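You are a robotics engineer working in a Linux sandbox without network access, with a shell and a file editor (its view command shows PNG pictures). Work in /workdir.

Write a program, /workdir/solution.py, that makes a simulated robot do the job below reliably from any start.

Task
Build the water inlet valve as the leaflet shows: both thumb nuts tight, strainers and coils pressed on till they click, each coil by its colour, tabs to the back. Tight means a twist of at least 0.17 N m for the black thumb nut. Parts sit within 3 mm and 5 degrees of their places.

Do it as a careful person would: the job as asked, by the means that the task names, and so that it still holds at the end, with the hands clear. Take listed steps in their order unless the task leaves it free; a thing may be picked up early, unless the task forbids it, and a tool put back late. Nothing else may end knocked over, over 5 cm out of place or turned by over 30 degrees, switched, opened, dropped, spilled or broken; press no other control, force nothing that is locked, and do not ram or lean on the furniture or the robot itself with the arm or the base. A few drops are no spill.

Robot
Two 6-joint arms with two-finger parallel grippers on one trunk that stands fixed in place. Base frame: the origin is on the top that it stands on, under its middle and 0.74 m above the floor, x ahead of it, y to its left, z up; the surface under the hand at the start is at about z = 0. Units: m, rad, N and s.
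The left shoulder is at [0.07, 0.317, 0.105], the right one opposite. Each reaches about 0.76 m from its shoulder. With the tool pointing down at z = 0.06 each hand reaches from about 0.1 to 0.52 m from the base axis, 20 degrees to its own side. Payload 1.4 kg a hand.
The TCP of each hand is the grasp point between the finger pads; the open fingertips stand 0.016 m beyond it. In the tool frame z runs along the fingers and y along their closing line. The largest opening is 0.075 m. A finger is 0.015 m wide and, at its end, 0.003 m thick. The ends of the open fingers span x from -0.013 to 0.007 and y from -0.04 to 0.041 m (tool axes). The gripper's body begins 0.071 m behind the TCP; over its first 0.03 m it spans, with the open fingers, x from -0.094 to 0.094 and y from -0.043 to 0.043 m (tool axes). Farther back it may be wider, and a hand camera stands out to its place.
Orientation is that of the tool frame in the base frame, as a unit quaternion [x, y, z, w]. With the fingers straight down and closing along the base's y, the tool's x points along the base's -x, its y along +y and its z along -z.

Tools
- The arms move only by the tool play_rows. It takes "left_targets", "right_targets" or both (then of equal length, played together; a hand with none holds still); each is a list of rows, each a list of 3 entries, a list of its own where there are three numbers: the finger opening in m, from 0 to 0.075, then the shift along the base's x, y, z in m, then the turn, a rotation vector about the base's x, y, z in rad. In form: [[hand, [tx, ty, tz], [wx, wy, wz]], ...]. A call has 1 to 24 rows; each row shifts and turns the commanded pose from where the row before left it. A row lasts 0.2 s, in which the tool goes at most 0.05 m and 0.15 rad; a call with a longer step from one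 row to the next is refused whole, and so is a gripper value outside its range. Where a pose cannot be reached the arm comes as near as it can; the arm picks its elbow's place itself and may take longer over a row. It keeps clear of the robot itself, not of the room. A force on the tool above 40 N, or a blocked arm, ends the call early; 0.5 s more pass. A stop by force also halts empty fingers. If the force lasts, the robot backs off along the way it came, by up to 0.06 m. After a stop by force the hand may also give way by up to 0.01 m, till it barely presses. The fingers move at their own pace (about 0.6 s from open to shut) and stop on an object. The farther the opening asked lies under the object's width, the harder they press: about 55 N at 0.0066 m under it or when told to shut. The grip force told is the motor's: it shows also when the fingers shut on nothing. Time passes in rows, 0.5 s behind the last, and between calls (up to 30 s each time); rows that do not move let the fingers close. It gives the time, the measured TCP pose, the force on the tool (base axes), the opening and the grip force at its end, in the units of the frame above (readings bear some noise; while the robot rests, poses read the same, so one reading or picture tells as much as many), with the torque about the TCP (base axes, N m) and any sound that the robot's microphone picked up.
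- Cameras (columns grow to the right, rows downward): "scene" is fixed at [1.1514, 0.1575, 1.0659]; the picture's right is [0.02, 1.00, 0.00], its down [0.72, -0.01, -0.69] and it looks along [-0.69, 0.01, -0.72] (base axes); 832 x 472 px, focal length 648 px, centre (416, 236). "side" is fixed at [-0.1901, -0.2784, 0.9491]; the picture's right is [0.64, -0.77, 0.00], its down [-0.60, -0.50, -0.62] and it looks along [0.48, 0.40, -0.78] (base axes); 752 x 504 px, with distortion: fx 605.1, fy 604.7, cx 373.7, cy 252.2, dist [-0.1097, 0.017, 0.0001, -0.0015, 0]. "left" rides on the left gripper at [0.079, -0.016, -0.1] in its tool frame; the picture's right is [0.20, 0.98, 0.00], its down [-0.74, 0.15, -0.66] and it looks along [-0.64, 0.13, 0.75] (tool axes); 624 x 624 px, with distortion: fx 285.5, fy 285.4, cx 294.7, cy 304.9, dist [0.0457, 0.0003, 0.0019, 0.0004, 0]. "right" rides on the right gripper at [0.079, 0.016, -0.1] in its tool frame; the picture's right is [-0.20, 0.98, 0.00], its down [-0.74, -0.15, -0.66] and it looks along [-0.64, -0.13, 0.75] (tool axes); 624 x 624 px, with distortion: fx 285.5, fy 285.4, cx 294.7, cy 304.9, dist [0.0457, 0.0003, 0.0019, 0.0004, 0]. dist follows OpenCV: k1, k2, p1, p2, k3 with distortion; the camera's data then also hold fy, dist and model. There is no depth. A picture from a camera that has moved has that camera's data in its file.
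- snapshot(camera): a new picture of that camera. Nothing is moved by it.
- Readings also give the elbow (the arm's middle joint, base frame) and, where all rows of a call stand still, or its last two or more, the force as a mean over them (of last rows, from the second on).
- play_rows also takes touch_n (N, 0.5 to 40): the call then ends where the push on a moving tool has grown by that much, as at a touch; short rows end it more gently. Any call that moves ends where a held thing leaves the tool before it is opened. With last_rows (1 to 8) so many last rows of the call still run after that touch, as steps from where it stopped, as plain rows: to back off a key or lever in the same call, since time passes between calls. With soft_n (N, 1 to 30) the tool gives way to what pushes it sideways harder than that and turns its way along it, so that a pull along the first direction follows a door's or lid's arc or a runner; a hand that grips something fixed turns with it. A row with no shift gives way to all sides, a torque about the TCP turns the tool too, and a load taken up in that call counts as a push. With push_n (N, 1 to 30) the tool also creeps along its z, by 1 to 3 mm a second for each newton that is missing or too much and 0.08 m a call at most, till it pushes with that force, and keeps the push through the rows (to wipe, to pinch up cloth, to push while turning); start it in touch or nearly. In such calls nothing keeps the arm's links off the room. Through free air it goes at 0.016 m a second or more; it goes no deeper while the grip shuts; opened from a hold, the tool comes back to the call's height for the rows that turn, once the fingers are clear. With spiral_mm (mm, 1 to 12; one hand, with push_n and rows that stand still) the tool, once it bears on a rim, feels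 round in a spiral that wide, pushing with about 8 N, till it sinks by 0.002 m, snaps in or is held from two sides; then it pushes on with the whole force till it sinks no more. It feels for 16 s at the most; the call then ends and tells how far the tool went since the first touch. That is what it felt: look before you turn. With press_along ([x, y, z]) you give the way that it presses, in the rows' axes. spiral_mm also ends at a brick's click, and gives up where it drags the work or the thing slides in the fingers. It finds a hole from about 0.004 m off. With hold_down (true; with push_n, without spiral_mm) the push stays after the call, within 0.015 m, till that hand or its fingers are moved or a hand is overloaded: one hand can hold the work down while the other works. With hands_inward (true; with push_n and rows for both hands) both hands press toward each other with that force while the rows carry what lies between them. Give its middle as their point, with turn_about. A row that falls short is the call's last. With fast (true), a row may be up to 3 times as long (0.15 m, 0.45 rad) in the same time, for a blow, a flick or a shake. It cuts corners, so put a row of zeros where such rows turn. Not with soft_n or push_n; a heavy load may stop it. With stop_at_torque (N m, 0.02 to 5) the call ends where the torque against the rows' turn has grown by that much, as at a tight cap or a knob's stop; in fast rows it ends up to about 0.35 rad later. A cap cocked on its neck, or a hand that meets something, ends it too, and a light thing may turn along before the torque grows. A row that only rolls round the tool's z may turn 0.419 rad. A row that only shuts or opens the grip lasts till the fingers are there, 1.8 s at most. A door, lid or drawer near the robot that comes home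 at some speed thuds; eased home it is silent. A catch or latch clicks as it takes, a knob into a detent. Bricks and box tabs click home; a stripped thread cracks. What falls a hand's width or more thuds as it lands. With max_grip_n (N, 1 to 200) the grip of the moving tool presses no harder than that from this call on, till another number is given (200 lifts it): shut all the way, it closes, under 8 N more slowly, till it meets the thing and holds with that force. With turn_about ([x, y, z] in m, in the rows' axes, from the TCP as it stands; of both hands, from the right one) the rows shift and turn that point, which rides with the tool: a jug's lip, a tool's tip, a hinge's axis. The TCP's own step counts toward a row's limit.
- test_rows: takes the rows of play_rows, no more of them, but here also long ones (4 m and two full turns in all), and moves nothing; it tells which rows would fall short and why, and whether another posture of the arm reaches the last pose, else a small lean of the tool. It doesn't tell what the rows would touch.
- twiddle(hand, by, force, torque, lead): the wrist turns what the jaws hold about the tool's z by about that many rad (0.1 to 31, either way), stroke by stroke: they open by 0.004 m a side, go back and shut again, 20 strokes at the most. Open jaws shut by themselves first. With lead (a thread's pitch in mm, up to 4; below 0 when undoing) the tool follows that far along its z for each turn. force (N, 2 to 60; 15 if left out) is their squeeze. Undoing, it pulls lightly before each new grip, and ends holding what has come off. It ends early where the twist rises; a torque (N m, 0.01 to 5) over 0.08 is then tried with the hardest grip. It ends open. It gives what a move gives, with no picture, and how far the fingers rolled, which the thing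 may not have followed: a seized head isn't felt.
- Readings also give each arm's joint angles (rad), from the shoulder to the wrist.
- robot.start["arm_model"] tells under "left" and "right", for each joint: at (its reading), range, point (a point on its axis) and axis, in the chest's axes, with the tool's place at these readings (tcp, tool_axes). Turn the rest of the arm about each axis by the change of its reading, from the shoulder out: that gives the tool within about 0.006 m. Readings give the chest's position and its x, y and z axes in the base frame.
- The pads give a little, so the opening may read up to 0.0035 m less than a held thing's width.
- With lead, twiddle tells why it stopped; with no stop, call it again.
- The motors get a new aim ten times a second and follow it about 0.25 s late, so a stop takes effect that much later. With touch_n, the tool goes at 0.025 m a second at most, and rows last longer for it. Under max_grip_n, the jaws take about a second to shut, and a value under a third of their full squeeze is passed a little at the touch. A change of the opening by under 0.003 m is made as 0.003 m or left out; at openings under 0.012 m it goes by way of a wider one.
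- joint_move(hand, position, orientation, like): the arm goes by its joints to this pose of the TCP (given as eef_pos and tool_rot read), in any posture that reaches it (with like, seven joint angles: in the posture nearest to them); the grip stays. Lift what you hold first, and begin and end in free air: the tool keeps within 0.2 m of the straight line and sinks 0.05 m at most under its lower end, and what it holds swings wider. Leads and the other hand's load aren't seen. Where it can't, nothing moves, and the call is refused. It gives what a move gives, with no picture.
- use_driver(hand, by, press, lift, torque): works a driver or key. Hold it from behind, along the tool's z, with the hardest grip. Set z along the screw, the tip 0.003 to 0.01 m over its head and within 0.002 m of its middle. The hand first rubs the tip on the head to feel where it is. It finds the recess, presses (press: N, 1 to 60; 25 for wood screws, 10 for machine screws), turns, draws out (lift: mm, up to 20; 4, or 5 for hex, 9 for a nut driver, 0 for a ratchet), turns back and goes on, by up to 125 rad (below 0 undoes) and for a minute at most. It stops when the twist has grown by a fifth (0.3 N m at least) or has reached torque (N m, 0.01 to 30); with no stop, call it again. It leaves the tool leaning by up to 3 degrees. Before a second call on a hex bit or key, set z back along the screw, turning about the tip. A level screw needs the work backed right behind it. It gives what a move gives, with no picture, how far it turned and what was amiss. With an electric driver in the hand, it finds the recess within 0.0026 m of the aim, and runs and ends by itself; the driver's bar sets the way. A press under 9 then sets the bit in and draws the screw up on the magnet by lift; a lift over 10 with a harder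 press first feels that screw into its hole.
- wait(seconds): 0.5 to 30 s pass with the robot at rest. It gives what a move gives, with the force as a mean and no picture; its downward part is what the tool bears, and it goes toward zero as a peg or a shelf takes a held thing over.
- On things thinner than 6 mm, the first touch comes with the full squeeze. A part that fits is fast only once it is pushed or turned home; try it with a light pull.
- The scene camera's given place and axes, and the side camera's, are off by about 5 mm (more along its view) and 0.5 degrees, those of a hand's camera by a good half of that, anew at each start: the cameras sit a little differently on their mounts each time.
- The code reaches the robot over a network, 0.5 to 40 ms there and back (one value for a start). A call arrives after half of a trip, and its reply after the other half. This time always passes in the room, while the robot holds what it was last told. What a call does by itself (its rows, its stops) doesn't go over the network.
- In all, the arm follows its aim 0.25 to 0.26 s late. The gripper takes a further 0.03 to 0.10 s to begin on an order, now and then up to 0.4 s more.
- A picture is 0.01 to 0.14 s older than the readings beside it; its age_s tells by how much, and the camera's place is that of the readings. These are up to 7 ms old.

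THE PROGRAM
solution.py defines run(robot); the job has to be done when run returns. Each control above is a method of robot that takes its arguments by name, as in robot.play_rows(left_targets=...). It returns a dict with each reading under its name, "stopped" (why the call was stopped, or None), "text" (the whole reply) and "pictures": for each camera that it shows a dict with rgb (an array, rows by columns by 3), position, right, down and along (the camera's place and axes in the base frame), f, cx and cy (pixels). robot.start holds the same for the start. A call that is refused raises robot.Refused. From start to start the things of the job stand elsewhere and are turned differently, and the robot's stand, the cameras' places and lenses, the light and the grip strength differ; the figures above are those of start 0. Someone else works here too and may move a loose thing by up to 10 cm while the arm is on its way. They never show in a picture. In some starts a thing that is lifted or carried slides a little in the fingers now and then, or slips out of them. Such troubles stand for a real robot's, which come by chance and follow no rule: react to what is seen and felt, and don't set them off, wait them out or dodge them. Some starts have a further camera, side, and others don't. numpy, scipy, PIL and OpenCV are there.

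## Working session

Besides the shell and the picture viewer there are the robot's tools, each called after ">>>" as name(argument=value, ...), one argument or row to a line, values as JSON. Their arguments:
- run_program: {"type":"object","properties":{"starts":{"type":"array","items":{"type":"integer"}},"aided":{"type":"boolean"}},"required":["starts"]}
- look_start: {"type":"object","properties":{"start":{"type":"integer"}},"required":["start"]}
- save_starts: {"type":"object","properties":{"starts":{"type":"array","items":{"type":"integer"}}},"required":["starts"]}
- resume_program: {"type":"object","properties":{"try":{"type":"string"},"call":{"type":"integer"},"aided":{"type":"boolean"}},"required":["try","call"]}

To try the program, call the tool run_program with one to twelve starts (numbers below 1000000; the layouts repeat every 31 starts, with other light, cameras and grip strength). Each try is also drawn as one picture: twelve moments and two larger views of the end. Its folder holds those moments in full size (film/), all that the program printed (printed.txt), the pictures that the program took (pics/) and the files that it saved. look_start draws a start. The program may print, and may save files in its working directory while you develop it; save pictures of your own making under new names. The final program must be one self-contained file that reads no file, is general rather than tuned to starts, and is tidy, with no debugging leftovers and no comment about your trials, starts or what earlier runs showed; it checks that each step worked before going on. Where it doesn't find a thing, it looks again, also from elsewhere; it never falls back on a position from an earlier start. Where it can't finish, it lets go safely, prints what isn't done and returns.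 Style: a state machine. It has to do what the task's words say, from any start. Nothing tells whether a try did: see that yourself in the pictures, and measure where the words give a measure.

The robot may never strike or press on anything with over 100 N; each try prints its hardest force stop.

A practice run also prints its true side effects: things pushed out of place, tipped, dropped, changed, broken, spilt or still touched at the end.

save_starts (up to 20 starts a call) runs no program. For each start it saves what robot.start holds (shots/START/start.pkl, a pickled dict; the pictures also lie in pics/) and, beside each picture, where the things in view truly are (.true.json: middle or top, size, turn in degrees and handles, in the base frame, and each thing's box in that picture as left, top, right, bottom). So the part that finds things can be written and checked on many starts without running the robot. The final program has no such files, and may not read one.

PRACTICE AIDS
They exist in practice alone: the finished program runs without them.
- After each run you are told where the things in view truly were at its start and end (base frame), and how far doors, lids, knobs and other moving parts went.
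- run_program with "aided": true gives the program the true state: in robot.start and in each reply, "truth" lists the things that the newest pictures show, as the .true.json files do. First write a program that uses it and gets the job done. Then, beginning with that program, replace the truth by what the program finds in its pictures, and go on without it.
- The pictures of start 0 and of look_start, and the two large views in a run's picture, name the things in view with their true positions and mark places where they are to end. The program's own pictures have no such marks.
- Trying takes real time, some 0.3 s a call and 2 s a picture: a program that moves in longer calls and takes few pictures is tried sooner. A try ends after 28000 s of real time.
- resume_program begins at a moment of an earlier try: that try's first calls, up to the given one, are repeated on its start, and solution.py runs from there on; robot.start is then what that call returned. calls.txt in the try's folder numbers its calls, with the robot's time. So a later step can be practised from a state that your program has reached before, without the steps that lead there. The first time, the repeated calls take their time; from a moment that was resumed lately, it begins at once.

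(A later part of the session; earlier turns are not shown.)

```bash
cd /workdir; cat src/f_bench.py src/g_hands.py
```

```text
# ------------------------------------------------------------------ what is known about the bench

@dataclass(eq=False)
class Part:
    """A loose part where it was last seen."""
    kind: Kind
    pose: np.ndarray
    spurned: list = field(default_factory=list)  # grasps that did not work on it

    @property
    def position(self):
        return self.pose[:3, 3]


@dataclass(eq=False)
class Seat:
    """A place on the valve for one part."""
    kind: Kind
    position: np.ndarray
    done: bool = False
    setbacks: int = 0

    def pose(self, turn=0.0, height=None):
        """The part's pose in the valve's frame: home, or with its foot at that height."""
        return standing([*self.position[:2], self.position[2] if height is None else height], turn)

    def __str__(self):
        return f"{self.kind.name} at {self.position[0] / MM:+.0f} mm"


class Bench:
    """The arms, the valve and the loose parts, and the looking that keeps them up to date."""

    TRAVEL = 0.135  # height of the TCP at which an empty hand clears everything

    def __init__(self, robot):
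        self.robot = robot
        self.arms = [Arm(robot, side) for side in ("left", "right")]
        self.builder = self.helper = self.active = None
        self.valve = None
        self.parts = []
        self.seats = [Seat(kind, np.array([x * MM, y * MM, kind.seated])) for kind, x, y in LEAFLET]

    def assembly(self):
        """The valve's shape with all that has been put on it."""
        shape = valve_shape()
        for seat in self.seats:
            if seat.done:
                shape.absorb(seat.kind.shape, seat.position)
        return shape

    def clearance(self, points, but=None):
        """The least distance from the points to the valve and the loose parts."""
        things = [(self.assembly(), self.valve)] + [(p.kind.shape, p.pose) for p in self.parts if p is not but]
        middle = points.mean(0)
        return min([shape.distance(apply(inv(T), points)).min() for shape, T in things
                    if apart(T[:3, 3], middle) < 0.26], default=1.0)

    # Moving about.

    def park(self, arm):
        azimuth = np.sign(arm.base[1]) * 0.6
        position = arm.base + 0.27 * np.array([np.cos(azimuth), np.sin(azimuth), 0]) + UP * 0.15
        self.travel(arm, arm.reaching(pose(pointing_down(azimuth, 0.1), position)))
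        self.active = None

    def use(self, arm):
        """Only one arm at a time is away from its parking place."""
        if self.active not in (None, arm):
            self.park(self.active)
        self.active = arm

    def travel(self, arm, goal, height=TRAVEL, still=0):
        if not arm.follow(arm.route(arm.q, goal, height), still):
            raise Setback(f"the {arm.side} arm was stopped on its way")

    # Pictures.

    def picture(self, arm):
        view = View(self.robot.snapshot(camera=arm.side)["pictures"][arm.side])
        view.joints, view.tool = arm.link, arm.pose()
        view.camera = view.tool @ arm.mount
        view.hide(gripper_hulls(arm.gap), view.tool)
        return view

    def calibrate_mount(self, arm, picture):
        """Finds from the fingers' outline how the camera truly sits on the gripper."""
        view, shape = View(picture), finger_shape(arm.gap)
        tool = arm.read_pose
        _, pixels, normals = shape.outline(view, tool)
        shift = best_shift(view, pixels, normals, 14)[0] / view.focal * 0.13
        mount = inv(tool) @ view.camera
        found = fit(view, shape, tool, [0.004] * 3 + [2 * MM] * 3, mount[:3, 3], (5, 4, 3, 2, 2, 1.5, 1, 1),
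                    np.r_[0, 0, 0, mount[:3, :2] @ shift])
        arm.mount = arm.fingers_mount = inv(found.pose) @ view.camera if found.quality > 0.5 else mount
        return found.quality > 0.5

    def lock_valve(self, view, guess, rough=False):
        """The valve's pose as this view shows it, or None."""
        shape = self.assembly()
        doubt = np.array([1 * DEG] * 3 + [4 * MM] * 3) * (4 if rough else 1)
        if not rough:
            found = fit(view, shape, guess, doubt, widths=(4, 3, 2, 1.5, 1, 1))
            if found.quality > 0.62 and found.count > 60:
                return found.pose
        guesses = [shifted(stepped(guess, [0, 0, turn * DEG, 0, 0, 0]), (guess[:3, 3] - view.camera[:3, 3]) * farther)
                   for turn in (-8, -4, 0, 4, 8) for farther in ((-0.07, 0, 0.07) if rough else (0,))]
        guess = snap(view, shape, guesses, 60 if rough else 30)
        if guess is not None:
            found = fit(view, shape, guess, doubt, widths=(5, 4, 4, 3, 3, 2, 2, 1.5, 1, 1))
            if found.quality > 0.55 and found.count > 60:
                return found.pose
        return None

    def valve_viewpoints(self, arm, target):
        """Arm postures, well apart from each other, from which the camera shows the target."""
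        toward = arm.azimuth(target)
        probe = View(self.robot.start["pictures"][arm.side])
        found = []
        for radius in (0.21, 0.27, 0.33, 0.39):
            for aside in (-0.7, -0.35, 0, 0.35, 0.7):
                for turn in (-1.4, -0.9, -0.45, 0, 0.45, 0.9, 1.4):
                    for height, lean in ((0.125, 0.0), (0.17, 0.2), (0.15, 0.4), (0.2, 0.55)):
                        azimuth = toward + aside
                        position = arm.base + [radius * np.cos(azimuth), radius * np.sin(azimuth), height]
                        tool = pose(pointing_down(azimuth + turn, lean), position)
                        probe.camera = tool @ arm.mount
                        column, row = probe.project(target)
                        if 0.17 < position[0] < 0.37 and 140 < column < 460 and 100 < row < 270:
                            q = arm.joints_for(tool)
                            if q is not None and arm.chain.margin(q) > 0.05:
                                found.append((apart(probe.camera[:3, 3], target) + 0.1 * lean, q))
        chosen = [q for _, q in sorted(found, key=lambda entry: entry[0])[:1]]
        while found and len(chosen) < 8:
            novelty = lambda entry: min(np.linalg.norm((entry[1] - q) * [2, 2, 1, 1, 1, 0.7]) for q in chosen) - entry[0]
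            chosen.append(max(found, key=novelty)[1])
        return chosen

    def calibrate_joints(self, arm, guess):
        """Finds the joints' offsets from views of the valve, which lies flat and still."""
        self.use(arm)
        views, sightings = [], []
        for q in self.valve_viewpoints(arm, guess[:3, 3] + UP * 0.03):
            self.travel(arm, q, still=3)
            view = self.picture(arm)
            seen = self.lock_valve(view, guess, rough=True)
            if seen is None:
                if not sightings and len(views) >= 1:
                    return None
                views.append(view)
                continue
            views.append(view)
            sightings.append((arm.link + arm.FLEX * arm.chain.gravity(arm.link), inv(view.camera) @ seen))
            guess, misfit = self.solve_offsets(arm, sightings, seen)
            if misfit > 5:
                sightings = sightings[-1:]
                guess, _ = self.solve_offsets(arm, sightings, seen)
            if len(sightings) == 5:
                break
        if len(sightings) < 2:
            return None
        if self.valve is not None:
            arm.stand = self.valve @ inv(guess) @ arm.stand
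        for view in views:
            view.tool = arm.pose(view.joints)
            view.camera = view.tool @ arm.mount
        return guess, views

    @staticmethod
    def solve_offsets(arm, sightings, guess):
        """Sets the arm's offsets and the camera's turn about the fingers; gives the valve's pose
        and the worst misfit in pixels."""
        marks = np.array([(x, y, z) for x in (-90, 90) for y, z in ((-50, 10), (15, 45), (50, 10))]) * MM

        def pixels(valve):
            p = apply(valve, marks)
            return 285 * p[:, :2] / p[:, 2:]

        def mount(x):
            return pose(rot(x[10:]), -UP * 10 * MM) @ shifted(arm.fingers_mount, UP * 10 * MM)

        def misfits(x):
            valve = standing(x[6:9], x[9])
            return np.array([pixels(inv(arm.chain.pose(q + x[:6]) @ mount(x)) @ valve) - pixels(seen)
                             for q, seen in sightings])

        prior = np.r_[1e3, [25] * 5, 0, 0, 700, 0, [170] * 3]
        x = least_squares(lambda x: np.r_[0.6 * misfits(x).ravel(), prior * x],
                          np.r_[arm.offset, guess[:2, 3], 0, yaw_of(guess), 0, 0, 0], max_nfev=10).x
        arm.offset, arm.stand, arm.mount = x[:6], pose(None, -UP * x[8]), mount(x)
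        return standing([x[6], x[7], 0], x[9]), np.abs(misfits(x)).max()
# ----------------------------------------------------------------------------------- handling

SPARE = 20 * MM    # how much wider than a part the fingers open to take it
LOOK = 22 * MM     # how far above a part's top the fingertips wait while the camera looks at it


@dataclass
class Grasp:
    """How an arm takes a part: the tool's heading against the part, and its lean."""
    arm: Arm
    kind: Kind
    heading: float
    lean: float = 0.0
    cost: float = 0.0

    def tool(self, tips=None):
        """The tool's pose in the part's frame."""
        R = pointing_down(self.heading, self.lean)
        tips = self.kind.tips if tips is None else tips
        return pose(R, UP * (tips + 4 * MM) - R[:, 2] * (TIP - 4 * MM))


class Planner:
    """Chooses grasps and wrist turns that the arms can reach and that keep the fingers clear."""

    def __init__(self, bench):
        self.bench = bench

    def cost(self, arm, tool, gap, but=None, rise=0.0):
        """How awkward a tool pose is; None if it can't be had, also when raised by rise."""
        q = arm.joints_for(tool)
        if q is None or arm.chain.margin(q) < 0.07:
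            return None
        if rise:
            q = arm.joints_for(shifted(tool, UP * rise), q)
            if q is None or arm.chain.margin(q) < 0.04:
                return None
        room = self.bench.clearance(apply(tool, finger_points(gap)), but)
        if room < 1.5 * MM:
            return None
        return 0.15 * abs(q[5]) + 3 * max(0.0, 0.25 - arm.chain.margin(q)) + max(0.0, 8 - room / MM) / 4

    def picks(self, arm, part, leans=(0.0,)):
        kind, yaw = part.kind, yaw_of(part.pose)
        grasps = []
        for heading in ALL_ROUND if kind.grips is None else kind.grips:
            for lean in leans:
                grasp = Grasp(arm, kind, heading, lean)
                cost = self.cost(arm, standing(part.position, yaw) @ grasp.tool(), kind.width + SPARE, part, 0.012)
                tried = any(g.arm is arm and abs(wrap(g.heading - heading)) < 0.4 and abs(g.lean - lean) < 0.1
                            for g in part.spurned)
                if cost is not None:
                    askew = 0 if kind.grips is None else abs(np.sin(2 * heading))
                    grasp.cost = cost + 2 * abs(lean) + 0.4 * askew + 3 * tried
                    grasps.append(grasp)
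        return sorted(grasps, key=lambda grasp: grasp.cost)

    def fitting(self, grasp, seat):
        """The least awkward turn for a part so held to go into its seat: (cost, turn), or None."""
        kind, options = grasp.kind, []
        for turn in ALL_ROUND if kind.turns is None else kind.turns:
            tool = self.bench.valve @ seat.pose(turn, kind.seated + kind.slide) @ grasp.tool()
            cost = self.cost(grasp.arm, tool, kind.width + 5 * MM, rise=kind.mouth - kind.seated + 6 * MM)
            if cost is not None:
                along_row = abs(np.cos(turn + grasp.heading))
                options.append((cost + 0.3 * along_row, turn))
        return min(options, default=None)

    def direct(self, part, seat):
        """Upright grasps by the builder that lead straight into the seat, the best first."""
        options, fits = [], {}
        for grasp in self.picks(self.bench.builder, part):
            key = None if part.kind.grips is None else grasp.heading
            if key not in fits:
                fits[key] = self.fitting(grasp, seat)
            if fits[key] is not None:
                options.append((grasp.cost + fits[key][0], grasp))
        return sorted(options, key=lambda option: option[0])

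    def feasible(self, arm, tool, gap):
        """Asks the robot whether it gets there and has some room to correct, without meeting itself."""
        self.bench.use(arm)
        try:
            goal = arm.reaching(tool)
            inward = (arm.base - tool[:3, 3]) * [1, 1, 0] / apart(arm.base, tool[:3, 3])
            room = [arm.reaching(shifted(tool, 7 * MM * way), goal)
                    for way in (inward, np.cross(UP, inward), -UP, -np.cross(UP, inward))]
            return arm.allows(arm.route(arm.q, goal, Bench.TRAVEL)[::-2][::-1] + room, gap)
        except Setback:
            return False


class Hand:
    """An arm at work on one part."""

    def __init__(self, bench, grasp):
        self.bench, self.grasp, self.arm, self.kind = bench, grasp, grasp.arm, grasp.kind
        self.held = None   # the part's pose in the tool's frame
        self.grip_gap = 0.0

    # Taking.

    def locate(self, view, guess, reach):
        """A loose part's pose as this view shows it, or None."""
        round_part = self.kind.grips is None
        turns = (0,) if round_part else (-4, 0, 4) if self.kind is PLATE else (-10, 0, 10)
        guess = snap(view, self.kind.shape, [stepped(guess, [0, 0, t * DEG, 0, 0, 0]) for t in turns], reach)
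        if guess is None:
            return None
        doubt = [0.7 * DEG, 0.7 * DEG, 1e-4 if round_part else 10 * DEG, 5 * MM, 5 * MM, 3 * MM]
        found = fit(view, self.kind.shape, guess, doubt, widths=(3, 3, 2, 2, 1.5, 1, 1))
        return found.pose if found.quality > 0.5 else None

    def grasp_pose(self, part):
        tips = self.kind.tips
        if self.kind is PLATE:
            tips = max(tips - part.position[2], -4 * MM) if part.position[2] > 8 * MM else tips
        return standing(part.position, yaw_of(part.pose)) @ self.grasp.tool(tips)

    def approach(self, part):
        """Brings the open fingers round the part; False if it is no longer where it was."""
        arm, kind = self.arm, self.kind
        self.bench.use(arm)
        arm.opening = kind.width + SPARE
        rise = UP * (kind.top - kind.tips + LOOK)
        self.bench.travel(arm, arm.reaching(shifted(self.grasp_pose(part), rise)), still=3)
        seen = self.locate(self.bench.picture(arm), part.pose, 22)
        if seen is None:
            return False
        part.pose = seen
        above = shifted(self.grasp_pose(part), UP * 3 * MM)
        if not (arm.line(shifted(above, 0.6 * rise)) and arm.line(above, still=2)):
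            raise Setback("the fingers were stopped on their way down")
        seen = self.locate(self.bench.picture(arm), part.pose, 8)
        if seen is None:
            return False
        part.pose = seen
        return True

    def take(self, part):
        arm, goal = self.arm, self.grasp_pose(part)
        arm.settle(goal, across=1.0 * MM, upward=0.7 * MM, turn=1.2 * DEG)
        error = difference(goal, arm.pose())
        if np.hypot(*error[:2]) > 3.5 * MM or abs(error[2]) > 2 * MM:
            raise Setback(f"the fingers did not get round the {self.kind.name}")
        before = arm.pose()
        arm.grip(0.0)
        if not -4.5 * MM < arm.gap - self.kind.width < 2.5 * MM:
            raise Setback(f"the fingers did not close on the {self.kind.name}")
        self.grip_gap = arm.gap
        held = inv(before) @ part.pose
        held[1, 3] -= apply(held, self.pivot)[1]
        if self.kind is PLATE:
            held[:3, :3] = self.grasp.tool()[:3, :3].T
        self.held = held
        arm.line(shifted(arm.pose(), UP * 25 * MM), still=2)
        self.look_in_hand(self.bench.picture(arm), 7)

    @property
    def pivot(self):
        """The point of the part that lies between the fingertips."""
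        return UP * min(self.kind.tips + 4 * MM, self.kind.top / 2 + self.kind.tips / 2)

    # Carrying.

    def holding(self):
        return abs(self.arm.gap - self.grip_gap) < 2.5 * MM

    def carry(self, target, height):
        """Takes the part to the pose target, with its foot at least height over the table on the way."""
        arm = self.arm
        goal = arm.reaching(target @ inv(self.held))
        below = (arm.pose() @ self.held)[2, 3] - arm.pose()[2, 3]
        arrived = arm.follow(arm.route(arm.q, goal, height - below), still=3)
        if not self.holding():
            raise Setback(f"the {self.kind.name} slipped out of the fingers")
        if not arrived:
            raise Setback(f"the {arm.side} arm was stopped on its way")

    def look_in_hand(self, view, reach=0):
        """Measures how the part sits in the fingers, and hides it for what else is looked for."""
        shape, guess = self.kind.shape, view.tool @ self.held
        spread = np.array([1.0 * DEG, 1.0 * DEG, 1e-4 if self.kind.grips is None else 3 * DEG] + [1.5 * MM] * 3)
        if reach:
            found = fit(view, shape, snap(view, shape, [guess], reach), spread, self.pivot, (2, 1.5, 1, 1))
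            self.held = inv(view.tool) @ found.pose
        else:
            found = fit(view, shape, guess, spread / 3, self.pivot, (1, 1))
        view.hide(shape.hulls(), view.tool @ self.held)

    # Putting down.

    def bear(self, q, force, rows=3):
        """Presses straight down at the readings q, force beyond what friction takes."""
        arm = self.arm
        aim = arm.bearing(q, force)
        aim[1:3] += 0.85 * arm.FRICTION[1:3]
        return arm.play([arm.aim + (aim - arm.aim) * (k + 1) / rows for k in range(rows)] + [aim])

    def foot(self):
        return self.arm.pose() @ self.held

    def lower(self, target):
        """Lowers the part straight onto the pose target and a little beyond; gives how far it stops short."""
        arm = self.arm
        arm.line(shifted(target, -UP * 1.5 * MM) @ inv(self.held), pace=0.15)
        return self.foot()[2, 3] - target[2, 3]

    def let_go(self, spare):
        """Eases off, opens the fingers and draws them straight up."""
        arm = self.arm
        arm.play([arm.q])
        arm.grip(self.kind.width + spare)
        self.held = None
        arm.line(shifted(arm.pose(), UP * (self.kind.top - self.kind.tips + LOOK)), pace=0.3, still=2)

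    def set_down(self, target):
        self.carry(shifted(target, UP * 25 * MM), 0.075)
        self.look_in_hand(self.bench.picture(self.arm))
        self.arm.line(shifted(target, UP * 8 * MM) @ inv(self.held))
        self.arm.settle(shifted(target, UP * 7 * MM) @ inv(self.held), 4 * MM, 3 * MM, 0.7 * DEG)
        self.lower(shifted(target, -UP * MM))
        placed = self.foot()
        self.let_go(SPARE)
        return standing(placed[:3, 3], yaw_of(placed))

    # Fitting.

    def sight(self):
        """One picture tells both how the part is held and where the valve is; gives the valve's pose."""
        view = self.bench.picture(self.arm)
        self.look_in_hand(view)
        valve = self.bench.lock_valve(view, self.bench.valve)
        if valve is None:
            raise Setback("the valve is not where it was")
        self.bench.valve = standing([*valve[:2, 3], 0], yaw_of(valve))
        return valve

    def sinking(self, depth):
        """The turn of the shoulder alone that lowers the tool by depth, and the level drift it brings."""
        way = self.arm.chain.jacobian(self.arm.link + self.arm.offset)[1][:3, 1]
        angle = -depth / way[2]
        return angle, way * angle * [1, 1, 0]

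    def hover(self, mouth, gap=2.5 * MM):
        """Holds the part just over its seat's mouth so that the shoulder alone will lower it in."""
        goal = shifted(mouth, UP * gap - self.sinking(gap)[1]) @ inv(self.held)
        return self.arm.settle(goal, across=0.3 * MM, upward=0.8 * MM, turn=0.8 * DEG, tries=20)

    def enter(self, mouth, depth=3.5 * MM):
        """Lowers the part into the mouth by the shoulder alone; gives how deep it got."""
        arm = self.arm
        angle = self.sinking(self.foot()[2, 3] - mouth[2, 3] + depth)[0]
        shoulder = np.eye(6)[1]
        start = arm.q
        arm.play([start + shoulder * (arm.FRICTION[1] + angle * k / 4) for k in range(5)] +
                 [start + shoulder * (arm.FRICTION[1] + angle)])
        return mouth[2, 3] - self.foot()[2, 3]
```

```bash
cd /workdir; cat dev.py x1.py x2.py mkresume.py show.py calls.py rp.py truth.py; cat lib.py | head -60; ls runs runs/012 runs/012/* | head -60; du -sh runs shots; df -h . | tail -1
```

```text
# ---- development harness
import pickle, time, traceback
np.set_printoptions(precision=2,suppress=True,linewidth=200)
REC=[]; OUT=open('log.txt','w'); NPIC=[0]
def log(*a): print(*a,file=OUT,flush=True)
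class Rec:
    def __init__(s,r): s.r=r; s.start=r.start; s.Refused=r.Refused; s.n=0; s.t=0; s.truth=r.start.get('truth',[]); REC.append(('start',{},r.start))
    def __getattr__(s,name):
        def call(**k):
            s.n+=1; rep=getattr(s.r,name)(**k); s.t=rep.get('t',s.t); c=dict(rep)
            if name=='snapshot':
                NPIC[0]+=1; s.truth=rep.get('truth',[]); c['pictures']={a:{**b,'rgb':cv2.imencode('.png',b['rgb'])[1]} for a,b in rep['pictures'].items()}
            elif name!='test_rows':
                extra=[l for l in rep['text'].split('\n') if not any(l.startswith(p) for p in('t:','left_','right_','chest','left joints allow','right joints allow','truth'))]
                if extra or rep['stopped']: log(f'   [{s.n} t={s.t}] {name}',{a:b for a,b in k.items() if 'targets' not in a},rep['stopped'],extra)
            REC.append((name,k,c)); return rep
        return call
_fit=fit; FITS=[]
def fit(view,shape,guess,spread,*a,**k):
    f=_fit(view,shape,guess,spread,*a,**k); d=difference(f.pose,guess)
    name=next((k.name for k in KINDS if k.shape is shape),'valve' if len(shape.points)>300 else 'other')
    log(f'   fit#{NPIC[0]} {name} q={f.quality:.2f} n={f.count} at',f.pose[:3,3]*1e3,f'tilt {tilt_of(f.pose)/DEG:.1f} moved',d[:3]*1e3,d[3:]/DEG)
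    FITS.append((NPIC[0],name,shape.outline(view,f.pose)[1].astype(np.float32),f.quality)); return f
_settle=Arm.settle
def settle(s,goal,*a,**k):
    n=s.robot.n; e0=difference(goal,s.pose()); ok=_settle(s,goal,*a,**k); e=difference(goal,s.pose())
    log(f'   settle {ok} calls={s.robot.n-n} from',e0[:3]*1e3,e0[3:]/DEG,'to',e[:3]*1e3,e[3:]/DEG); return ok
Arm.settle=settle
def finish(robot):
    pickle.dump((REC,FITS),open('rec.pkl','wb')); log('calls',robot.n,'pictures',NPIC[0],'t',robot.t,'cpu',time.process_time())
NAMES={'black thumb nut':'thumb nut'}
def rel(R,b,name):
    v=[a for a in R.truth if a['name']=='valve body']
    if v: R.W=standing(v[0]['centre'][:2]+[0],v[0]['yaw']*DEG)
    if 'W' not in R.__dict__: return
    for a in R.truth:
        p=apply(inv(R.W),a['centre'])
        if NAMES.get(a['name'],a['name'])==name and abs(p[0])<.11 and abs(p[1])<.054: log('   truth',a['name'],p*1e3,'yaw',round(a['yaw']-yaw_of(R.W)/DEG),'tilt',a.get('tilt'))
def run(robot):
    R=Rec(robot)
    try: experiment(R)
    except Exception: log(traceback.format_exc()); print(traceback.format_exc()[-300:])
    finish(R)
def experiment(R):
    b=Bench(R); P=Planner(b); v=[a for a in R.truth if a['name']=='valve body'][0]; W=standing(v['centre'][:2]+[0],v['yaw']*DEG)
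    known=list(R.truth)
    for a in b.arms: b.calibrate_mount(a,R.start['pictures'][a.side]); a.anchor(); b.park(a)
    b.builder,b.helper=sorted(b.arms,key=lambda a:apart(a.base,W[:3,3]))
    for a in(b.builder,b.helper):
        g,views=b.calibrate_joints(a,W if b.valve is None else b.valve)
        if b.valve is None: b.valve=g
        log('calibrated',a.side,a.offset/DEG,a.stand[:3,3]*1e3,yaw_of(a.stand)/DEG,g[:3,3]*1e3)
    X=b.valve@inv(W)
    for a in known:
        k=[k for k in KINDS if k.name==NAMES.get(a['name'],a['name'])]
        if k:
            k=k[0]; T=standing(np.array(a['centre'])-UP*k.top/2,a['yaw']*DEG)
            if k in COILS: T=stepped(T,[0,0,0,0,-.0035,0])
            b.parts.append(Part(k,X@T))
    for seat in b.seats:
        log('=====',seat,'call',R.n,'t',R.t); kind=seat.kind
        part=min([p for p in b.parts if p.kind is kind],key=lambda p:apart(p.position,b.builder.base))
        for leg in range(2):
            opts=P.direct(part,seat); grasp=next((g for c,g in opts if P.feasible(g.arm,standing(part.position,yaw_of(part.pose))@g.tool(),kind.width+SPARE)),None); direct=grasp is not None
            if not direct:
                arm=min(b.arms,key=lambda a:apart(a.base,part.position))
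                grasp=next(g for g in P.picks(arm,part,(0,-.2,.2,-.4,.4,-.6,.6)) if P.feasible(arm,standing(part.position,yaw_of(part.pose))@g.tool(),kind.width+SPARE))
            log(' grasp',grasp.arm.side,'direct',direct,'at',part.position*1e3,f'heading {grasp.heading/DEG:.0f} lean {grasp.lean} cost {grasp.cost:.2f}')
            h=Hand(b,grasp); arm=h.arm
            if not h.approach(part):
                t=[a for a in R.truth if NAMES.get(a['name'],a['name'])==kind.name]; log('NOT THERE',t); 
                t=[a for a in t if all(apart(apply(X,a['centre']),p.position)>.01 for p in b.parts) and apart(a['centre'],W[:3,3])>.1]
                part.pose=X@standing(np.array(t[0]['centre'])-UP*kind.top/2,t[0]['yaw']*DEG); assert h.approach(part)
            h.take(part); b.parts.remove(part); log(' gap',arm.gap,'held',h.held[:3,3]*1e3)
            if direct: break
            best=None
            for y in(0,-.02,-.04):
              for yaw in ALL_ROUND if kind is not PLATE else(np.pi/2,-np.pi/2,1.3,1.85,-1.3,-1.85):
                T=standing([.15,y,0],yaw); c=P.cost(arm,T@grasp.tool(),kind.width+SPARE,rise=.012)
                if c is None or (best and c>best[0]): continue
                d=P.direct(Part(kind,T),seat) if kind.grips else [(0,0)]
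                if d and(best is None or c+d[0][0]<best[0]) and P.feasible(arm,T@grasp.tool(),kind.width+SPARE): best=(c+d[0][0],T)
            part=Part(kind,h.set_down(best[1])); b.parts.append(part); log(' staged',part.position*1e3)
        turn=P.fitting(grasp,seat)[1]; spir=False
        h.carry(b.valve@seat.pose(turn,kind.mouth+8*MM),.1); valve=h.sight(); mouth=valve@seat.pose(turn,kind.mouth); log(' held',h.held[:3,3]*1e3)
        for attempt in range(2):
            h.hover(mouth); arm.play([arm.aim]); valve=h.sight(); mouth=valve@seat.pose(turn,kind.mouth); log(' held',h.held[:3,3]*1e3); h.hover(mouth)
            depth=h.enter(mouth); log(f' ENTER depth {depth*1e3:.1f} off',(h.foot()-mouth)[:2,3]*1e3,'F',arm.force)
            if depth>1.5*MM or kind is NUT: break
            valve=h.sight(); mouth=valve@seat.pose(turn,kind.mouth); log(' at touch',(h.foot()-mouth)[:3,3]*1e3); rel(R,b,kind.name)
            if attempt==0:
                ray=h.foot()[:3,3]-(arm.pose()@arm.mount)[:3,3]; h.held=inv(arm.pose())@shifted(h.foot(),ray*(mouth[2,3]-h.foot()[2,3])/ray[2]); log(' corrected',(h.foot()-mouth)[:3,3]*1e3)
                arm.line(shifted(mouth,UP*3*MM)@inv(h.held))
            else:
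                rep=R.play_rows(**{arm.side+'_targets':[[0,[0,0,0],[0,0,0]]]*2},push_n=8,spiral_mm=2.5); arm.read(rep); arm.aim=arm.q; log(' SPIRAL',(h.foot()-mouth)[:3,3]*1e3); b.picture(arm); rel(R,b,kind.name); spir=True
        home=valve@seat.pose(turn,kind.seated+kind.slide+(1.5*MM if kind.slide else 0))
        if kind is NUT:
            h.bear(arm.q,3); log(' foot',(h.foot()-mouth)[:3,3]*1e3,'F',arm.force); h.sight(); log(' foot',(h.foot()-mouth)[:3,3]*1e3); rel(R,b,kind.name)
            for i in range(4):
                rep=R.twiddle(hand=arm.side,by=31,force=20,torque=.22,lead=.8); arm.read(rep); log(' foot',(h.foot()-mouth)[:3,3]*1e3,'gap',arm.gap,'F',arm.force,'q6',arm.q[5]); b.picture(arm); rel(R,b,kind.name)
                if rep['stopped'] or 'tight' in rep['text'] or 'rose' in rep['text']: break
            arm.aim=arm.q; arm.opening=arm.gap; h.let_go(12*MM); arm.anchor()
        else:
            short=h.lower(home); log(f' lowered short {short*1e3:.1f}',(h.foot()-home)[:2,3]*1e3,'F',arm.force)
            for F in () if kind.slide else (3,) if kind.fasten=='lay' else (5,10,15,20,25,30):
                h.bear(arm.q,F); log(f' bear {F}',(h.foot()-home)[:3,3]*1e3,f'tilt {tilt_of(h.foot())/DEG:.1f} F',arm.force)
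                if 'click' in arm.heard: break
            h.let_go(5*MM)
            if spir: arm.anchor()
        view=b.picture(arm); seat.done=True; valve=b.lock_valve(view,b.valve)
        if valve is not None:
            f=fit(view,kind.shape,valve@seat.pose(turn),[2*DEG,2*DEG,5*DEG if kind.grips else 1e-4,1*MM,1*MM,5*MM]); log(' CHECK',(inv(valve)@f.pose)[:3,3]*1e3)
        rel(R,b,kind.name)
    b.park(b.builder)
def experiment(R):
    b,h,seat=restore(R); arm=h.arm; mouth=b.valve@seat.pose(0,seat.kind.mouth); S=arm.side
    def st(tag): log(tag,'foot',(h.foot()-mouth)[:3,3]*1e3,'gap',arm.gap,arm.reply[S+'_gripper_force'],'F',arm.force,'T',arm.reply[S+'_ft_torque'],'a %.1f'%(now()/DEG),'lag',(arm.aim-arm.q)/DEG,'t',R.t)
    axis=h.foot()[:3,3].copy(); az=arm.azimuth(axis)
    def now(): T=arm.pose(); return wrap(az-np.arctan2(-T[0,1],T[1,1]))
    h.lower(shifted(mouth,-UP*8*MM)); st('lowered'); b.picture(arm); rel(R,b,'thumb nut')
    arm.play([arm.q]); z=arm.pose()[2,3]-1*MM
    log(R.test_rows(right_targets=[[0,[.0123456,0,0.01],[0,0,.0123456]]])['text'])
    def tool(a): return pose(pointing_down(az-a),[axis[0],axis[1],z])
    def arc(a0,a1,step=.14):
        n=int(abs(a1-a0)/step)+1; q=arm.q; P=[]
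        for a in np.linspace(a0,a1,n+1)[1:]: q=arm.joints_for(tool(a),q); P.append(q)
        return P
    stops=0
    for i in range(13):
        ok=arm.play(arc(now(),1.6),stop_at_torque=.1); st(f'stroke {i}')
        if not ok: b.picture(arm); rel(R,b,'thumb nut'); stops+=1
        arm.grip(.04); arm.follow(arc(now(),-1.6)); arm.settle(tool(-1.6),1.5*MM,1.5*MM,2*DEG); arm.grip(0)
        if not ok and i>8: break
    a0=now()
    for k in range(1,26):
        arm.play(arc(a0+k*4*DEG,a0+k*4*DEG)*2); st(f'twist {4*k}')
        if k%2==0: b.picture(arm); rel(R,b,'thumb nut')
"""mkresume.py RUN CALL script.py : solution.py = src + dev + embedded state at that call + script"""
import sys,glob,pickle,base64,zlib,os,cv2,numpy as np,traceback
d=glob.glob(f'/workdir/runs/{sys.argv[1]}*')[0]; N=int(sys.argv[2]); cache=f'{d}/state_{N}.pkl'
class Halt(BaseException): pass
if not os.path.exists(cache):
    REC=pickle.load(open(d+'/rec.pkl','rb'))[0]
    class Fake:
        Refused=type('Refused',(Exception,),{})
        def __init__(s): s.start=REC[0][2]; s.n=0
        def __getattr__(s,name):
            def call(**k):
                s.n+=1
                if s.n>N: raise Halt()
                nm,_,r=REC[s.n]; assert nm==name,(s.n,nm,name); r=dict(r)
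                if nm=='snapshot': r['pictures']={a:{**b,'rgb':cv2.imdecode(b['rgb'],1)} for a,b in r['pictures'].items()}
                return r
            return call
    os.chdir('/tmp'); G={'__name__':'__main__'}; exec(compile(open(d+'/solution.py').read(),'sol','exec'),G)
    try: G['run'](Fake())
    except Halt as e:
        L=[v for f,_ in traceback.walk_tb(e.__traceback__) for v in f.f_locals.values()]
    b=next(v for v in L if isinstance(v,G['Bench'])); h=next((v for v in L[::-1] if isinstance(v,G['Hand'])),None); seat=next((v for v in L[::-1] if isinstance(v,G['Seat'])),None)
    st=dict(start={k:v for k,v in REC[0][2].items() if k not in('pictures','truth')},
      arms=[{k:v for k,v in a.__dict__.items() if k not in('robot','chain','reply')} for a in b.arms],builder=b.builder.side,active=b.active and b.active.side,valve=b.valve,
      done=[s.done for s in b.seats],parts=[(p.kind.name,p.pose) for p in b.parts],seat=seat and b.seats.index(seat),
      hand=h and dict(side=h.arm.side,kind=h.kind.name,heading=h.grasp.heading,lean=h.grasp.lean,held=h.held,grip_gap=h.grip_gap))
    st['start']['pictures']={k:{**v,'rgb':np.zeros_like(v['rgb'])} for k,v in REC[0][2]['pictures'].items()}
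    pickle.dump(st,open(cache,'wb'))
blob=base64.b64encode(zlib.compress(open(cache,'rb').read())).decode()
head=f'''
import base64,zlib
STATE=pickle.loads(zlib.decompress(base64.b64decode({blob!r})))
def restore(R):
    now=R.start; R.start=STATE['start']; b=Bench(R); K={{k.name:k for k in KINDS}}; A={{a.side:a for a in b.arms}}
    for a,s in zip(b.arms,STATE['arms']): a.__dict__.update(s)
    b.builder=A[STATE['builder']]; b.helper=b.arms[b.arms[0] is b.builder]; b.active=A.get(STATE['active']); b.valve=STATE['valve']
    for s,d in zip(b.seats,STATE['done']): s.done=d
    b.parts=[Part(K[n],T) for n,T in STATE['parts']]; h=STATE['hand']; hand=None
    if h: hand=Hand(b,Grasp(A[h['side']],K[h['kind']],h['heading'],h['lean'])); hand.held=h['held']; hand.grip_gap=h['grip_gap']
    return b,hand,b.seats[STATE['seat']] if STATE['seat'] is not None else None
'''
os.chdir('/workdir')
open('solution.py','w').write(''.join(open(f).read() for f in sorted(glob.glob('src/*.py')))+open('dev.py').read()+head+open(sys.argv[3]).read())
"""show.py RUN n[,n..] [scale] [x0,y0,x1,y1] : hand pictures with fits"""
import sys,pickle,glob,cv2,numpy as np
from mont import mont
def load(run):
    d=glob.glob(f'/workdir/runs/{run}*')[0]; REC,FITS=pickle.load(open(d+'/rec.pkl','rb'))
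    snaps=[r for r in REC if r[0]=='snapshot']; return REC,FITS,snaps
if __name__=='__main__':
    REC,FITS,snaps=load(sys.argv[1]); s=float(sys.argv[3]) if len(sys.argv)>3 else 1
    box=[int(v) for v in sys.argv[4].split(',')] if len(sys.argv)>4 and sys.argv[4]!='-' else None
    ims=[]
    for n in map(int,sys.argv[2].split(',')):
        p=list(snaps[n-1][2]['pictures'].values())[0]; im=cv2.imdecode(p['rgb'],1)[:,:,::-1]
        x0,y0,x1,y1=box or (0,0,im.shape[1],im.shape[0])
        im=cv2.resize(np.ascontiguousarray(im[y0:y1,x0:x1]),None,fx=s,fy=s,interpolation=cv2.INTER_CUBIC if s>=1 else cv2.INTER_AREA)
        if len(sys.argv)<=5:
          for k,name,px,q in FITS:
            if k==n:
                for u in px: cv2.circle(im,tuple(np.rint((u-[x0,y0]+.5)*s-.5).astype(int).tolist()),1 if s>2 else 0,(0,255,0) if name=='valve' else (0,0,255),-1)
        cv2.putText(im,str(n),(4,16),0,.6,(0,255,255),2); ims.append(im)
    c=max(1,min(len(ims),int(1700//ims[0].shape[1]))); H=max(i.shape[0] for i in ims); W=max(i.shape[1] for i in ims)
    out=np.zeros((H*((len(ims)+c-1)//c),W*c,3),np.uint8)
    for i,im in enumerate(ims): out[i//c*H:i//c*H+im.shape[0],i%c*W:i%c*W+im.shape[1]]=im
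    cv2.imwrite('/workdir/v/s.png',out)
import sys
from show import *
REC,F,S=load(sys.argv[1]); n=0
for i,(nm,k,r) in enumerate(REC):
    if nm=='snapshot': n+=1
    if int(sys.argv[2])<=i<=int(sys.argv[3]):
        if nm=='snapshot': print(i,'snap',n,[(t['name'],t['centre'],t.get('yaw'),t.get('tilt')) for t in r.get('truth',[]) if len(sys.argv)>4 and sys.argv[4] in t['name']])
        elif nm!='test_rows':
            s=k.get('hand') or ('left' if 'left_targets' in k else 'right'); T=k.get(s+'_targets',[])
            print(i,nm,len(T),round(T[-1][0],4) if T else '',np.round(sum(np.array(x[1]) for x in T)*1e3,1) if T else '',r['t'],r[s+'_eef_pos'],r[s+'_joint angles'],r[s+'_wrist_force'],r[s+'_ft_torque'],r[s+'_finger_gap'],r[s+'_gripper_force'],[l for l in r['text'].split('\n') if 'heard' in l or 'stopped' in l])
exec(open('/workdir/lib.py').read())
from show import load
class Fake:
    def __init__(s,st): s.start=st
def replay(run):
    """yields (n, side, View(with read camera), last reply) for each snapshot"""
    REC,FITS,S=load(run); st=REC[0][2]; b=Bench(Fake(st))
    for a in b.arms: b.calibrate_mount(a,st['pictures'][a.side])
    out={}; n=0
    for name,k,r in REC[1:]:
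        if name=='snapshot':
            n+=1; side,p=list(r['pictures'].items())[0]; v=View({**p,'rgb':cv2.imdecode(p['rgb'],1)})
            v.truth=r.get('truth'); v.side=side
            if side in('left','right'):
                a=b.arms[side=='right']; v.joints=a.link.copy(); v.q=a.q.copy(); v.gap=a.gap; v.arm=a
            out[n]=v
        elif name!='test_rows':
            for a in b.arms:
                if a.side+'_eef_pos' in r: a.read(r)
    return b,out,REC
def place(v):
    v.tool=v.arm.pose(v.joints); v.camera=v.tool@v.arm.mount; v.hidden[:]=0; v.hide(gripper_hulls(v.gap),v.tool); return v
import json,glob,pickle,numpy as np
def things(i):
    out=[]
    for f in sorted(glob.glob(f'/workdir/shots/{i}/pics/*.true.json')):
        for a in json.load(open(f))['things']:
            if not any(b['name']==a['name'] and np.linalg.norm(np.subtract(a['centre'],b['centre']))<.002 for b in out): out.append(a)
    return out
import glob,pickle,sys,os
for _f in sorted(glob.glob('/workdir/src/*.py')): exec(compile(open(_f).read(),_f,'exec'))
np.set_printoptions(precision=3,suppress=True,linewidth=170)
from mont import mont
def draw(view,shape,T,s=3,im=None,col=(0,255,0)):
    P,px,n=shape.outline(view,T)
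    if im is None: im=cv2.resize(view.rgb[:,:,::-1],None,fx=s,fy=s,interpolation=cv2.INTER_CUBIC)
    for p in px: cv2.circle(im,tuple(np.rint((p+.5)*s-.5).astype(int).tolist()),1,col,-1)
    return im
runs:
003_start0
004_start1
004_start2
004_start4
004_start9
005_start15
005_start6
006_start11
006_start23
006_start25
007_start0
007_start3
007_start5
008_start0
008_start3
009_start9
010_start0
011_start11
011_start23
012_start11
012_start23
013_start23
014_start23
015_start23
1.5G	runs
265M	shots
/dev/vda        252G  3.3G   78G   5% /ls: cannot access 'runs/012': No such file or directory
ls: cannot access 'runs/012/*': No such file or directory
```

View /workdir/start0/pics/000_scene.png

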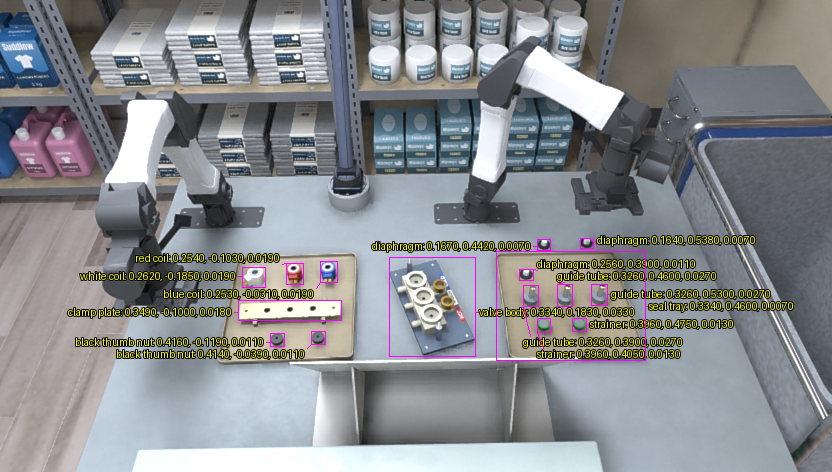

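```bash
cd /workdir; ls runs/012_start23 runs/012_start23/* | head -40; cat runs/012_start23/log.txt | cut -c1-190 | sed -n 1,110p
```

```text
runs/012_start23/calls.txt
runs/012_start23/film.png
runs/012_start23/log.txt
runs/012_start23/printed.txt
runs/012_start23/rec.pkl
runs/012_start23/solution.py
runs/012_start23/state_502.pkl

runs/012_start23:
calls.txt
film
film.png
log.txt
pics
printed.txt
rec.pkl
solution.py
state_502.pkl

runs/012_start23/film:
00_0s.png
01_46s.png
02_87s.png
03_128s.png
04_188s.png
05_263s.png
06_422s.png
07_581s.png
08_755s.png
09_882s.png
10_1037s.png
11_1180s.png

runs/012_start23/pics:
000_left.json
000_left.png
000_right.json
000_right.png
000_scene.json
000_scene.png
   fit#0 other q=0.93 n=124 at [397.18 295.29 118.24] tilt 179.6 moved [-0.32  1.29  0.44] [ 0.46 -0.07 -0.11]
   fit#0 other q=0.83 n=124 at [ 398.51 -293.38  128.98] tilt 179.4 moved [1.11 1.32 3.58] [-0.13 -0.07  0.04]
   fit#1 valve q=0.90 n=613 at [286.17 -90.97  -3.26] tilt 3.5 moved [-0.85 -1.3  -3.26] [-2.47  2.51 -2.48]
   fit#2 valve q=0.77 n=572 at [297.21 -71.51   2.24] tilt 2.0 moved [-2.23 -3.43  2.24] [0.64 1.89 0.97]
   fit#3 valve q=0.89 n=612 at [306.1  -74.8    1.17] tilt 0.6 moved [-0.61 -0.66  1.17] [ 0.63 -0.05  0.01]
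   fit#4 valve q=0.89 n=595 at [305.83 -75.77   1.49] tilt 1.1 moved [-1.4   0.65  1.49] [ 0.94 -0.47  0.4 ]
   fit#5 valve q=0.80 n=551 at [303.06 -75.94  -0.3 ] tilt 0.1 moved [-0.13  0.61 -0.3 ] [ 0.01 -0.07  0.28]
calibrated right [ 0.   -0.32 -1.08 -2.69  0.08 -0.8 ] [-0.  -0.  -0.1] 0.0 [304.07 -75.61   0.  ]
   fit#6 valve q=0.89 n=612 at [288.44 -65.83  -5.16] tilt 1.8 moved [ 1.62  0.48 -5.16] [1.24 1.24 1.65]
   fit#7 valve q=0.87 n=445 at [291.51 -72.69   2.63] tilt 0.5 moved [-1.53  4.18  2.63] [ 0.14  0.49 -0.31]
   fit#8 valve q=0.88 n=578 at [297.65 -73.97   3.16] tilt 0.4 moved [-2.61  3.1   3.16] [-0.41  0.12  0.1 ]
   fit#9 valve q=0.93 n=572 at [292.43 -74.17   0.01] tilt 0.3 moved [-0.19  0.37  0.01] [-0.16  0.27 -0.08]
   fit#10 valve q=0.89 n=552 at [293.11 -73.53   0.06] tilt 0.9 moved [-0.49 -0.05  0.06] [-0.07  0.86  0.02]
calibrated left [ 0.   -0.25 -0.62 -1.09  0.12 -0.35] [11.63  5.66 -0.43] -1.327243345904578 [294.24 -74.47   0.  ]
===== diaphragm at -46 mm call 28 t 65.0
 grasp right direct True at [275.41 138.18   4.25] heading 270 lean 0.0 cost 0.57
   fit#11 diaphragm q=0.80 n=88 at [272.19 138.04   3.95] tilt 0.2 moved [-0.46  0.41 -0.3 ] [ 0.22 -0.09 -0.  ]
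   fit#12 diaphragm q=0.75 n=83 at [270.82 138.8    4.35] tilt 0.7 moved [-0.31 -0.01  0.4 ] [0.48 0.09 0.  ]
   settle False calls=7 from [-2.76  2.77 -4.6 ] [-0.06  0.16  0.06] to [0.39 0.26 0.2 ] [-0.57 -1.07  0.14]
   fit#13 diaphragm q=0.60 n=51 at [269.73 138.22  22.75] tilt 0.8 moved [ 0.05  0.69 -0.27] [ 0.52  0.06 -0.  ]
 gap 0.0102 held [ 0.37 -1.29 21.67]
   fit#14 diaphragm q=0.54 n=51 at [267.17 -41.46  50.72] tilt 0.2 moved [-0.1   0.03  0.02] [ 0.02 -0.03  0.  ]
   fit#14 valve q=0.88 n=539 at [302.5  -73.83   0.27] tilt 0.4 moved [-1.57  1.78  0.27] [-0.39 -0.16  0.39]
 held [ 0.37 -1.29 21.67]
   settle True calls=4 from [ 0.97  2.48 -6.27] [-0.24 -0.35  0.05] to [0.01 0.02 0.08] [-0.34 -0.59  0.05]
   fit#15 diaphragm q=0.49 n=51 at [268.07 -38.93  44.28] tilt 0.4 moved [-0.06  0.05 -0.07] [-0.02 -0.02  0.  ]
   fit#15 valve q=0.88 n=515 at [302.65 -74.17   0.62] tilt 0.5 moved [ 0.16 -0.34  0.62] [-0.47 -0.18 -0.01]
 held [ 0.37 -1.29 21.67]
   settle True calls=0 from [ 0.18 -0.19  0.36] [-0.42 -0.62  0.04] to [ 0.18 -0.19  0.36] [-0.42 -0.62  0.04]
 ENTER depth 2.7 off [-0.99 -0.4 ] F [-3.  -3.5  0.6]
 lowered short -3.0 [ 0.84 -0.91] F [3.3 1.6 0.2]
   fit#16 valve q=0.87 n=574 at [302.   -75.01   0.86] tilt 0.4 moved [-0.65 -0.85  0.86] [-0.43 -0.07 -0.02]
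   fit#16 diaphragm q=0.47 n=85 at [267.84 -40.44  32.21] tilt 1.0 moved [ 0.01  0.03 -0.35] [ 0.88  0.94 -0.01]
 CHECK [-46.01  15.03  31.65]
   truth valve [0.29, -0.073, 0.033] -26.0
   truth diaphragm [-45.49  13.42  40.  ] yaw 180.0 tilt 0
===== diaphragm at +0 mm call 61 t 115.7
 grasp left direct False at [145.48 222.46   0.25] heading 0 lean 0 cost 0.07
   fit#17 diaphragm q=0.85 n=88 at [145.25 222.89   1.85] tilt 0.6 moved [-0.86  0.44  1.6 ] [0.21 0.55 0.  ]
   fit#18 diaphragm q=0.75 n=85 at [145.17 222.32   2.09] tilt 0.7 moved [-0.08 -0.07  0.24] [ 0.04  0.1  -0.  ]
   settle True calls=1 from [ 0.84 -0.44 -3.59] [-0.38 -0.59  0.04] to [ 0.65 -0.13  0.23] [ 0.03 -0.1   0.11]
   fit#19 diaphragm q=0.55 n=47 at [145.89 223.46  24.48] tilt 0.9 moved [ 0.17  0.64 -0.3 ] [ 0.54  0.06 -0.01]
 gap 0.0102 held [-1.17  1.28 21.68]
   fit#20 diaphragm q=0.50 n=47 at [151.76   3.27  26.24] tilt 0.3 moved [ 0.07 -0.05 -0.04] [ 0.06 -0.03 -0.  ]
   settle True calls=0 from [-1.08 -1.79 -1.46] [-0.17  0.09 -0.2 ] to [-1.08 -1.79 -1.46] [-0.17  0.09 -0.2 ]
 staged [150.8    1.96   1.87]
 grasp right direct True at [150.8    1.96   1.87] heading 150 lean 0.0 cost 0.00
   fit#21 diaphragm q=0.89 n=88 at [146.56   1.44   1.84] tilt 0.5 moved [-0.19  0.23 -0.03] [ 0.07  0.54 -0.  ]
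   fit#22 diaphragm q=0.82 n=82 at [146.21   2.07   1.99] tilt 0.4 moved [0.1  0.41 0.15] [-0.07 -0.12  0.  ]
   settle True calls=3 from [-0.99  2.52 -4.6 ] [ 0.19 -0.13  0.08] to [-0.35  0.39  0.5 ] [ 0.25 -0.58  0.09]
   fit#23 diaphragm q=0.50 n=51 at [147.06   0.64  22.91] tilt 1.0 moved [ 0.99 -0.01 -0.59] [-0.31 -0.57  0.01]
 gap 0.0102 held [-0.69 -0.98 21.68]
   fit#24 diaphragm q=0.63 n=52 at [307.8  -60.9   53.04] tilt 0.2 moved [ 0.19 -0.27 -0.05] [-0.05 -0.06  0.  ]
   fit#24 valve q=0.84 n=557 at [302.76 -73.55   0.16] tilt 0.5 moved [0.1  0.61 0.16] [-0.43 -0.18 -0.1 ]
 held [-0.69 -0.98 21.68]
   settle True calls=2 from [ 1.9   0.98 -8.51] [-0.25 -0.23 -0.35] to [-0.25 -0.08  0.52] [-0.08  0.05 -0.21]
   fit#25 diaphragm q=0.51 n=51 at [309.78 -59.69  44.07] tilt 0.4 moved [-0.06 -0.01  0.01] [-0.03 -0.   -0.  ]
   fit#25 valve q=0.84 n=547 at [302.32 -73.55   0.26] tilt 0.4 moved [-0.44  0.    0.26] [-0.41 -0.06  0.15]
 held [-0.69 -0.98 21.68]
   settle True calls=9 from [-0.49  0.01  0.61] [-0.06  0.17 -0.06] to [ 0.21  0.08 -0.22] [-0.15  0.05 -0.04]
 ENTER depth 3.5 off [-0.75 -0.6 ] F [-4.3 -4.6  0.4]
 lowered short -2.5 [-0.18  0.03] F [2.3 2.3 0.3]
   fit#26 valve q=0.87 n=582 at [301.94 -73.57   0.29] tilt 0.3 moved [-0.37 -0.02  0.29] [-0.26 -0.14 -0.03]
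   fit#26 diaphragm q=0.48 n=86 at [308.43 -59.65  32.29] tilt 0.9 moved [-0.26  0.42  0.04] [ 1.05 -0.27  0.  ]
 CHECK [-0.42 15.25 32.05]
   truth valve [0.29, -0.073, 0.033] -26.0
   truth diaphragm [-0.31 14.31 40.  ] yaw -59.0 tilt 0
   truth diaphragm [-45.49  13.42  40.  ] yaw 180.0 tilt 0
===== diaphragm at +46 mm call 123 t 197.9
 grasp left direct False at [277.16 208.16   4.25] heading 60 lean 0 cost 0.01
   fit#27 diaphragm q=0.86 n=89 at [277.48 209.57   4.87] tilt 0.7 moved [-0.07  0.33  0.62] [0.36 0.61 0.  ]
   fit#28 diaphragm q=0.75 n=87 at [277.53 208.91   4.9 ] tilt 1.0 moved [ 0.22 -0.19  0.03] [-0.01  0.34  0.  ]
   settle True calls=2 from [ 1.22 -0.8  -3.07] [-0.03 -0.41 -0.02] to [-0.25 -0.07 -0.21] [-0.04 -0.41 -0.02]
   fit#29 diaphragm q=0.58 n=51 at [276.98 210.5   26.9 ] tilt 1.4 moved [ 0.39  0.65 -0.4 ] [ 0.62 -0.19 -0.01]
 gap 0.0102 held [ 0.14  1.23 22.21]
   fit#30 diaphragm q=0.49 n=50 at [150.94   1.61  26.13] tilt 0.3 moved [ 0.06  0.01 -0.01] [ 0.05 -0.05 -0.  ]
   settle True calls=0 from [-0.32 -1.79 -0.82] [-0.29 -0.09 -0.26] to [-0.32 -1.79 -0.82] [-0.29 -0.09 -0.26]
 staged [150.3    2.16   2.46]
 grasp right direct True at [150.3    2.16   2.46] heading 210 lean 0.0 cost 0.00
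   fit#31 diaphragm q=0.87 n=89 at [145.33   1.06   2.28] tilt 0.5 moved [ 0.13  0.57 -0.18] [-0.16  0.45 -0.  ]
   fit#32 diaphragm q=0.79 n=82 at [144.77   1.7    1.69] tilt 0.5 moved [ 0.15  0.95 -0.59] [ 0.34  0.   -0.  ]
   settle True calls=1 from [-2.04  2.46 -6.85] [ 0.01 -0.1  -0.03] to [0.11 0.65 0.24] [-0.04 -0.94 -0.06]
   fit#33 diaphragm q=0.53 n=50 at [145.24   0.74  23.72] tilt 0.7 moved [ 0.8   0.08 -0.49] [-0.33 -0.3   0.01]
 gap 0.0102 held [-1.56 -0.94 21.82]
   fit#34 diaphragm q=0.56 n=50 at [350.1  -80.51  54.47] tilt 0.4 moved [ 0.17 -0.14 -0.05] [-0.04 -0.06  0.  ]
   fit#34 valve q=0.82 n=522 at [302.57 -72.34  -0.35] tilt 0.4 moved [ 0.25  1.21 -0.35] [-0.37 -0.13 -0.1 ]
 held [-1.56 -0.94 21.82]
   settle True calls=3 from [  0.48   0.88 -10.21] [-0.15  0.11 -0.4 ] to [-0.04 -0.05  0.45] [-0.11 -0.1   0.21]
   fit#35 diaphragm q=0.54 n=49 at [350.33 -79.57  43.86] tilt 0.3 moved [-0.05 -0.09  0.01] [-0.05 -0.03  0.  ]
   fit#35 valve q=0.81 n=497 at [302.99 -73.45  -0.17] tilt 0.6 moved [ 0.42 -1.11 -0.17] [-0.51 -0.23  0.15]
 held [-1.56 -0.94 21.82]
   settle True calls=4 from [ 0.35 -0.84  0.73] [-0.24 -0.2   0.36] to [-0.2   0.05  0.75] [-0.01 -0.12 -0.13]
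 ENTER depth 2.0 off [ 0.06 -0.27] F [-3.8 -2.7  0.8]
 lowered short -0.5 [1.1  0.82] F [5.3 3.1 1.5]
   fit#36 valve q=0.84 n=554 at [302.39 -73.38  -0.25] tilt 0.4 moved [-0.59  0.07 -0.25] [-0.37 -0.09 -0.08]
   fit#36 diaphragm q=0.48 n=89 at [350.43 -80.14  32.4 ] tilt 0.8 moved [0.29 0.57 0.53] [ 0.82  0.8  -0.  ]
 CHECK [46.   15.64 32.53]
   truth valve [0.29, -0.073, 0.033] -26.0
   truth diaphragm [-0.31 14.31 40.  ] yaw -59.0 tilt 0
   truth diaphragm [46.21 14.75 40.  ] yaw -120.0 tilt 0
   truth diaphragm [-45.49  13.42  40.  ] yaw 180.0 tilt 0
===== guide tube at -46 mm call 174 t 274.0
 grasp left direct False at [345.39 136.43   4.  ] heading 60 lean 0 cost 0.00
   fit#37 guide tube q=0.78 n=119 at [346.67 138.84   2.02] tilt 0.5 moved [ 0.9  -0.66 -1.98] [-0.15  0.49  0.  ]
   fit#38 guide tube q=0.63 n=121 at [345.93 136.81   1.59] tilt 1.0 moved [-0.08 -0.16 -0.43] [-0.1   0.46 -0.  ]
   settle True calls=6 from [ 0.16 -0.17 -3.96] [ 0.11 -0.19  0.18] to [ 0.02 -0.09  0.64] [ 0.07 -0.24  0.19]
   fit#39 guide tube q=0.67 n=65 at [345.9  136.77  21.82] tilt 1.6 moved [ 0.06  0.28 -0.07] [ 0.07  0.23 -0.  ]
 gap 0.0107 held [-0.08  0.01 39.03]
   fit#40 guide tube q=0.63 n=65 at [151.79   0.58  25.33] tilt 0.3 moved [ 0.07 -0.08 -0.1 ] [-0.05  0.01  0.  ]
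   settle True calls=0 from [-1.45  0.   -1.39] [-0.18 -0.22 -0.04] to [-1.45  0.   -1.39] [-0.18 -0.22 -0.04]
```

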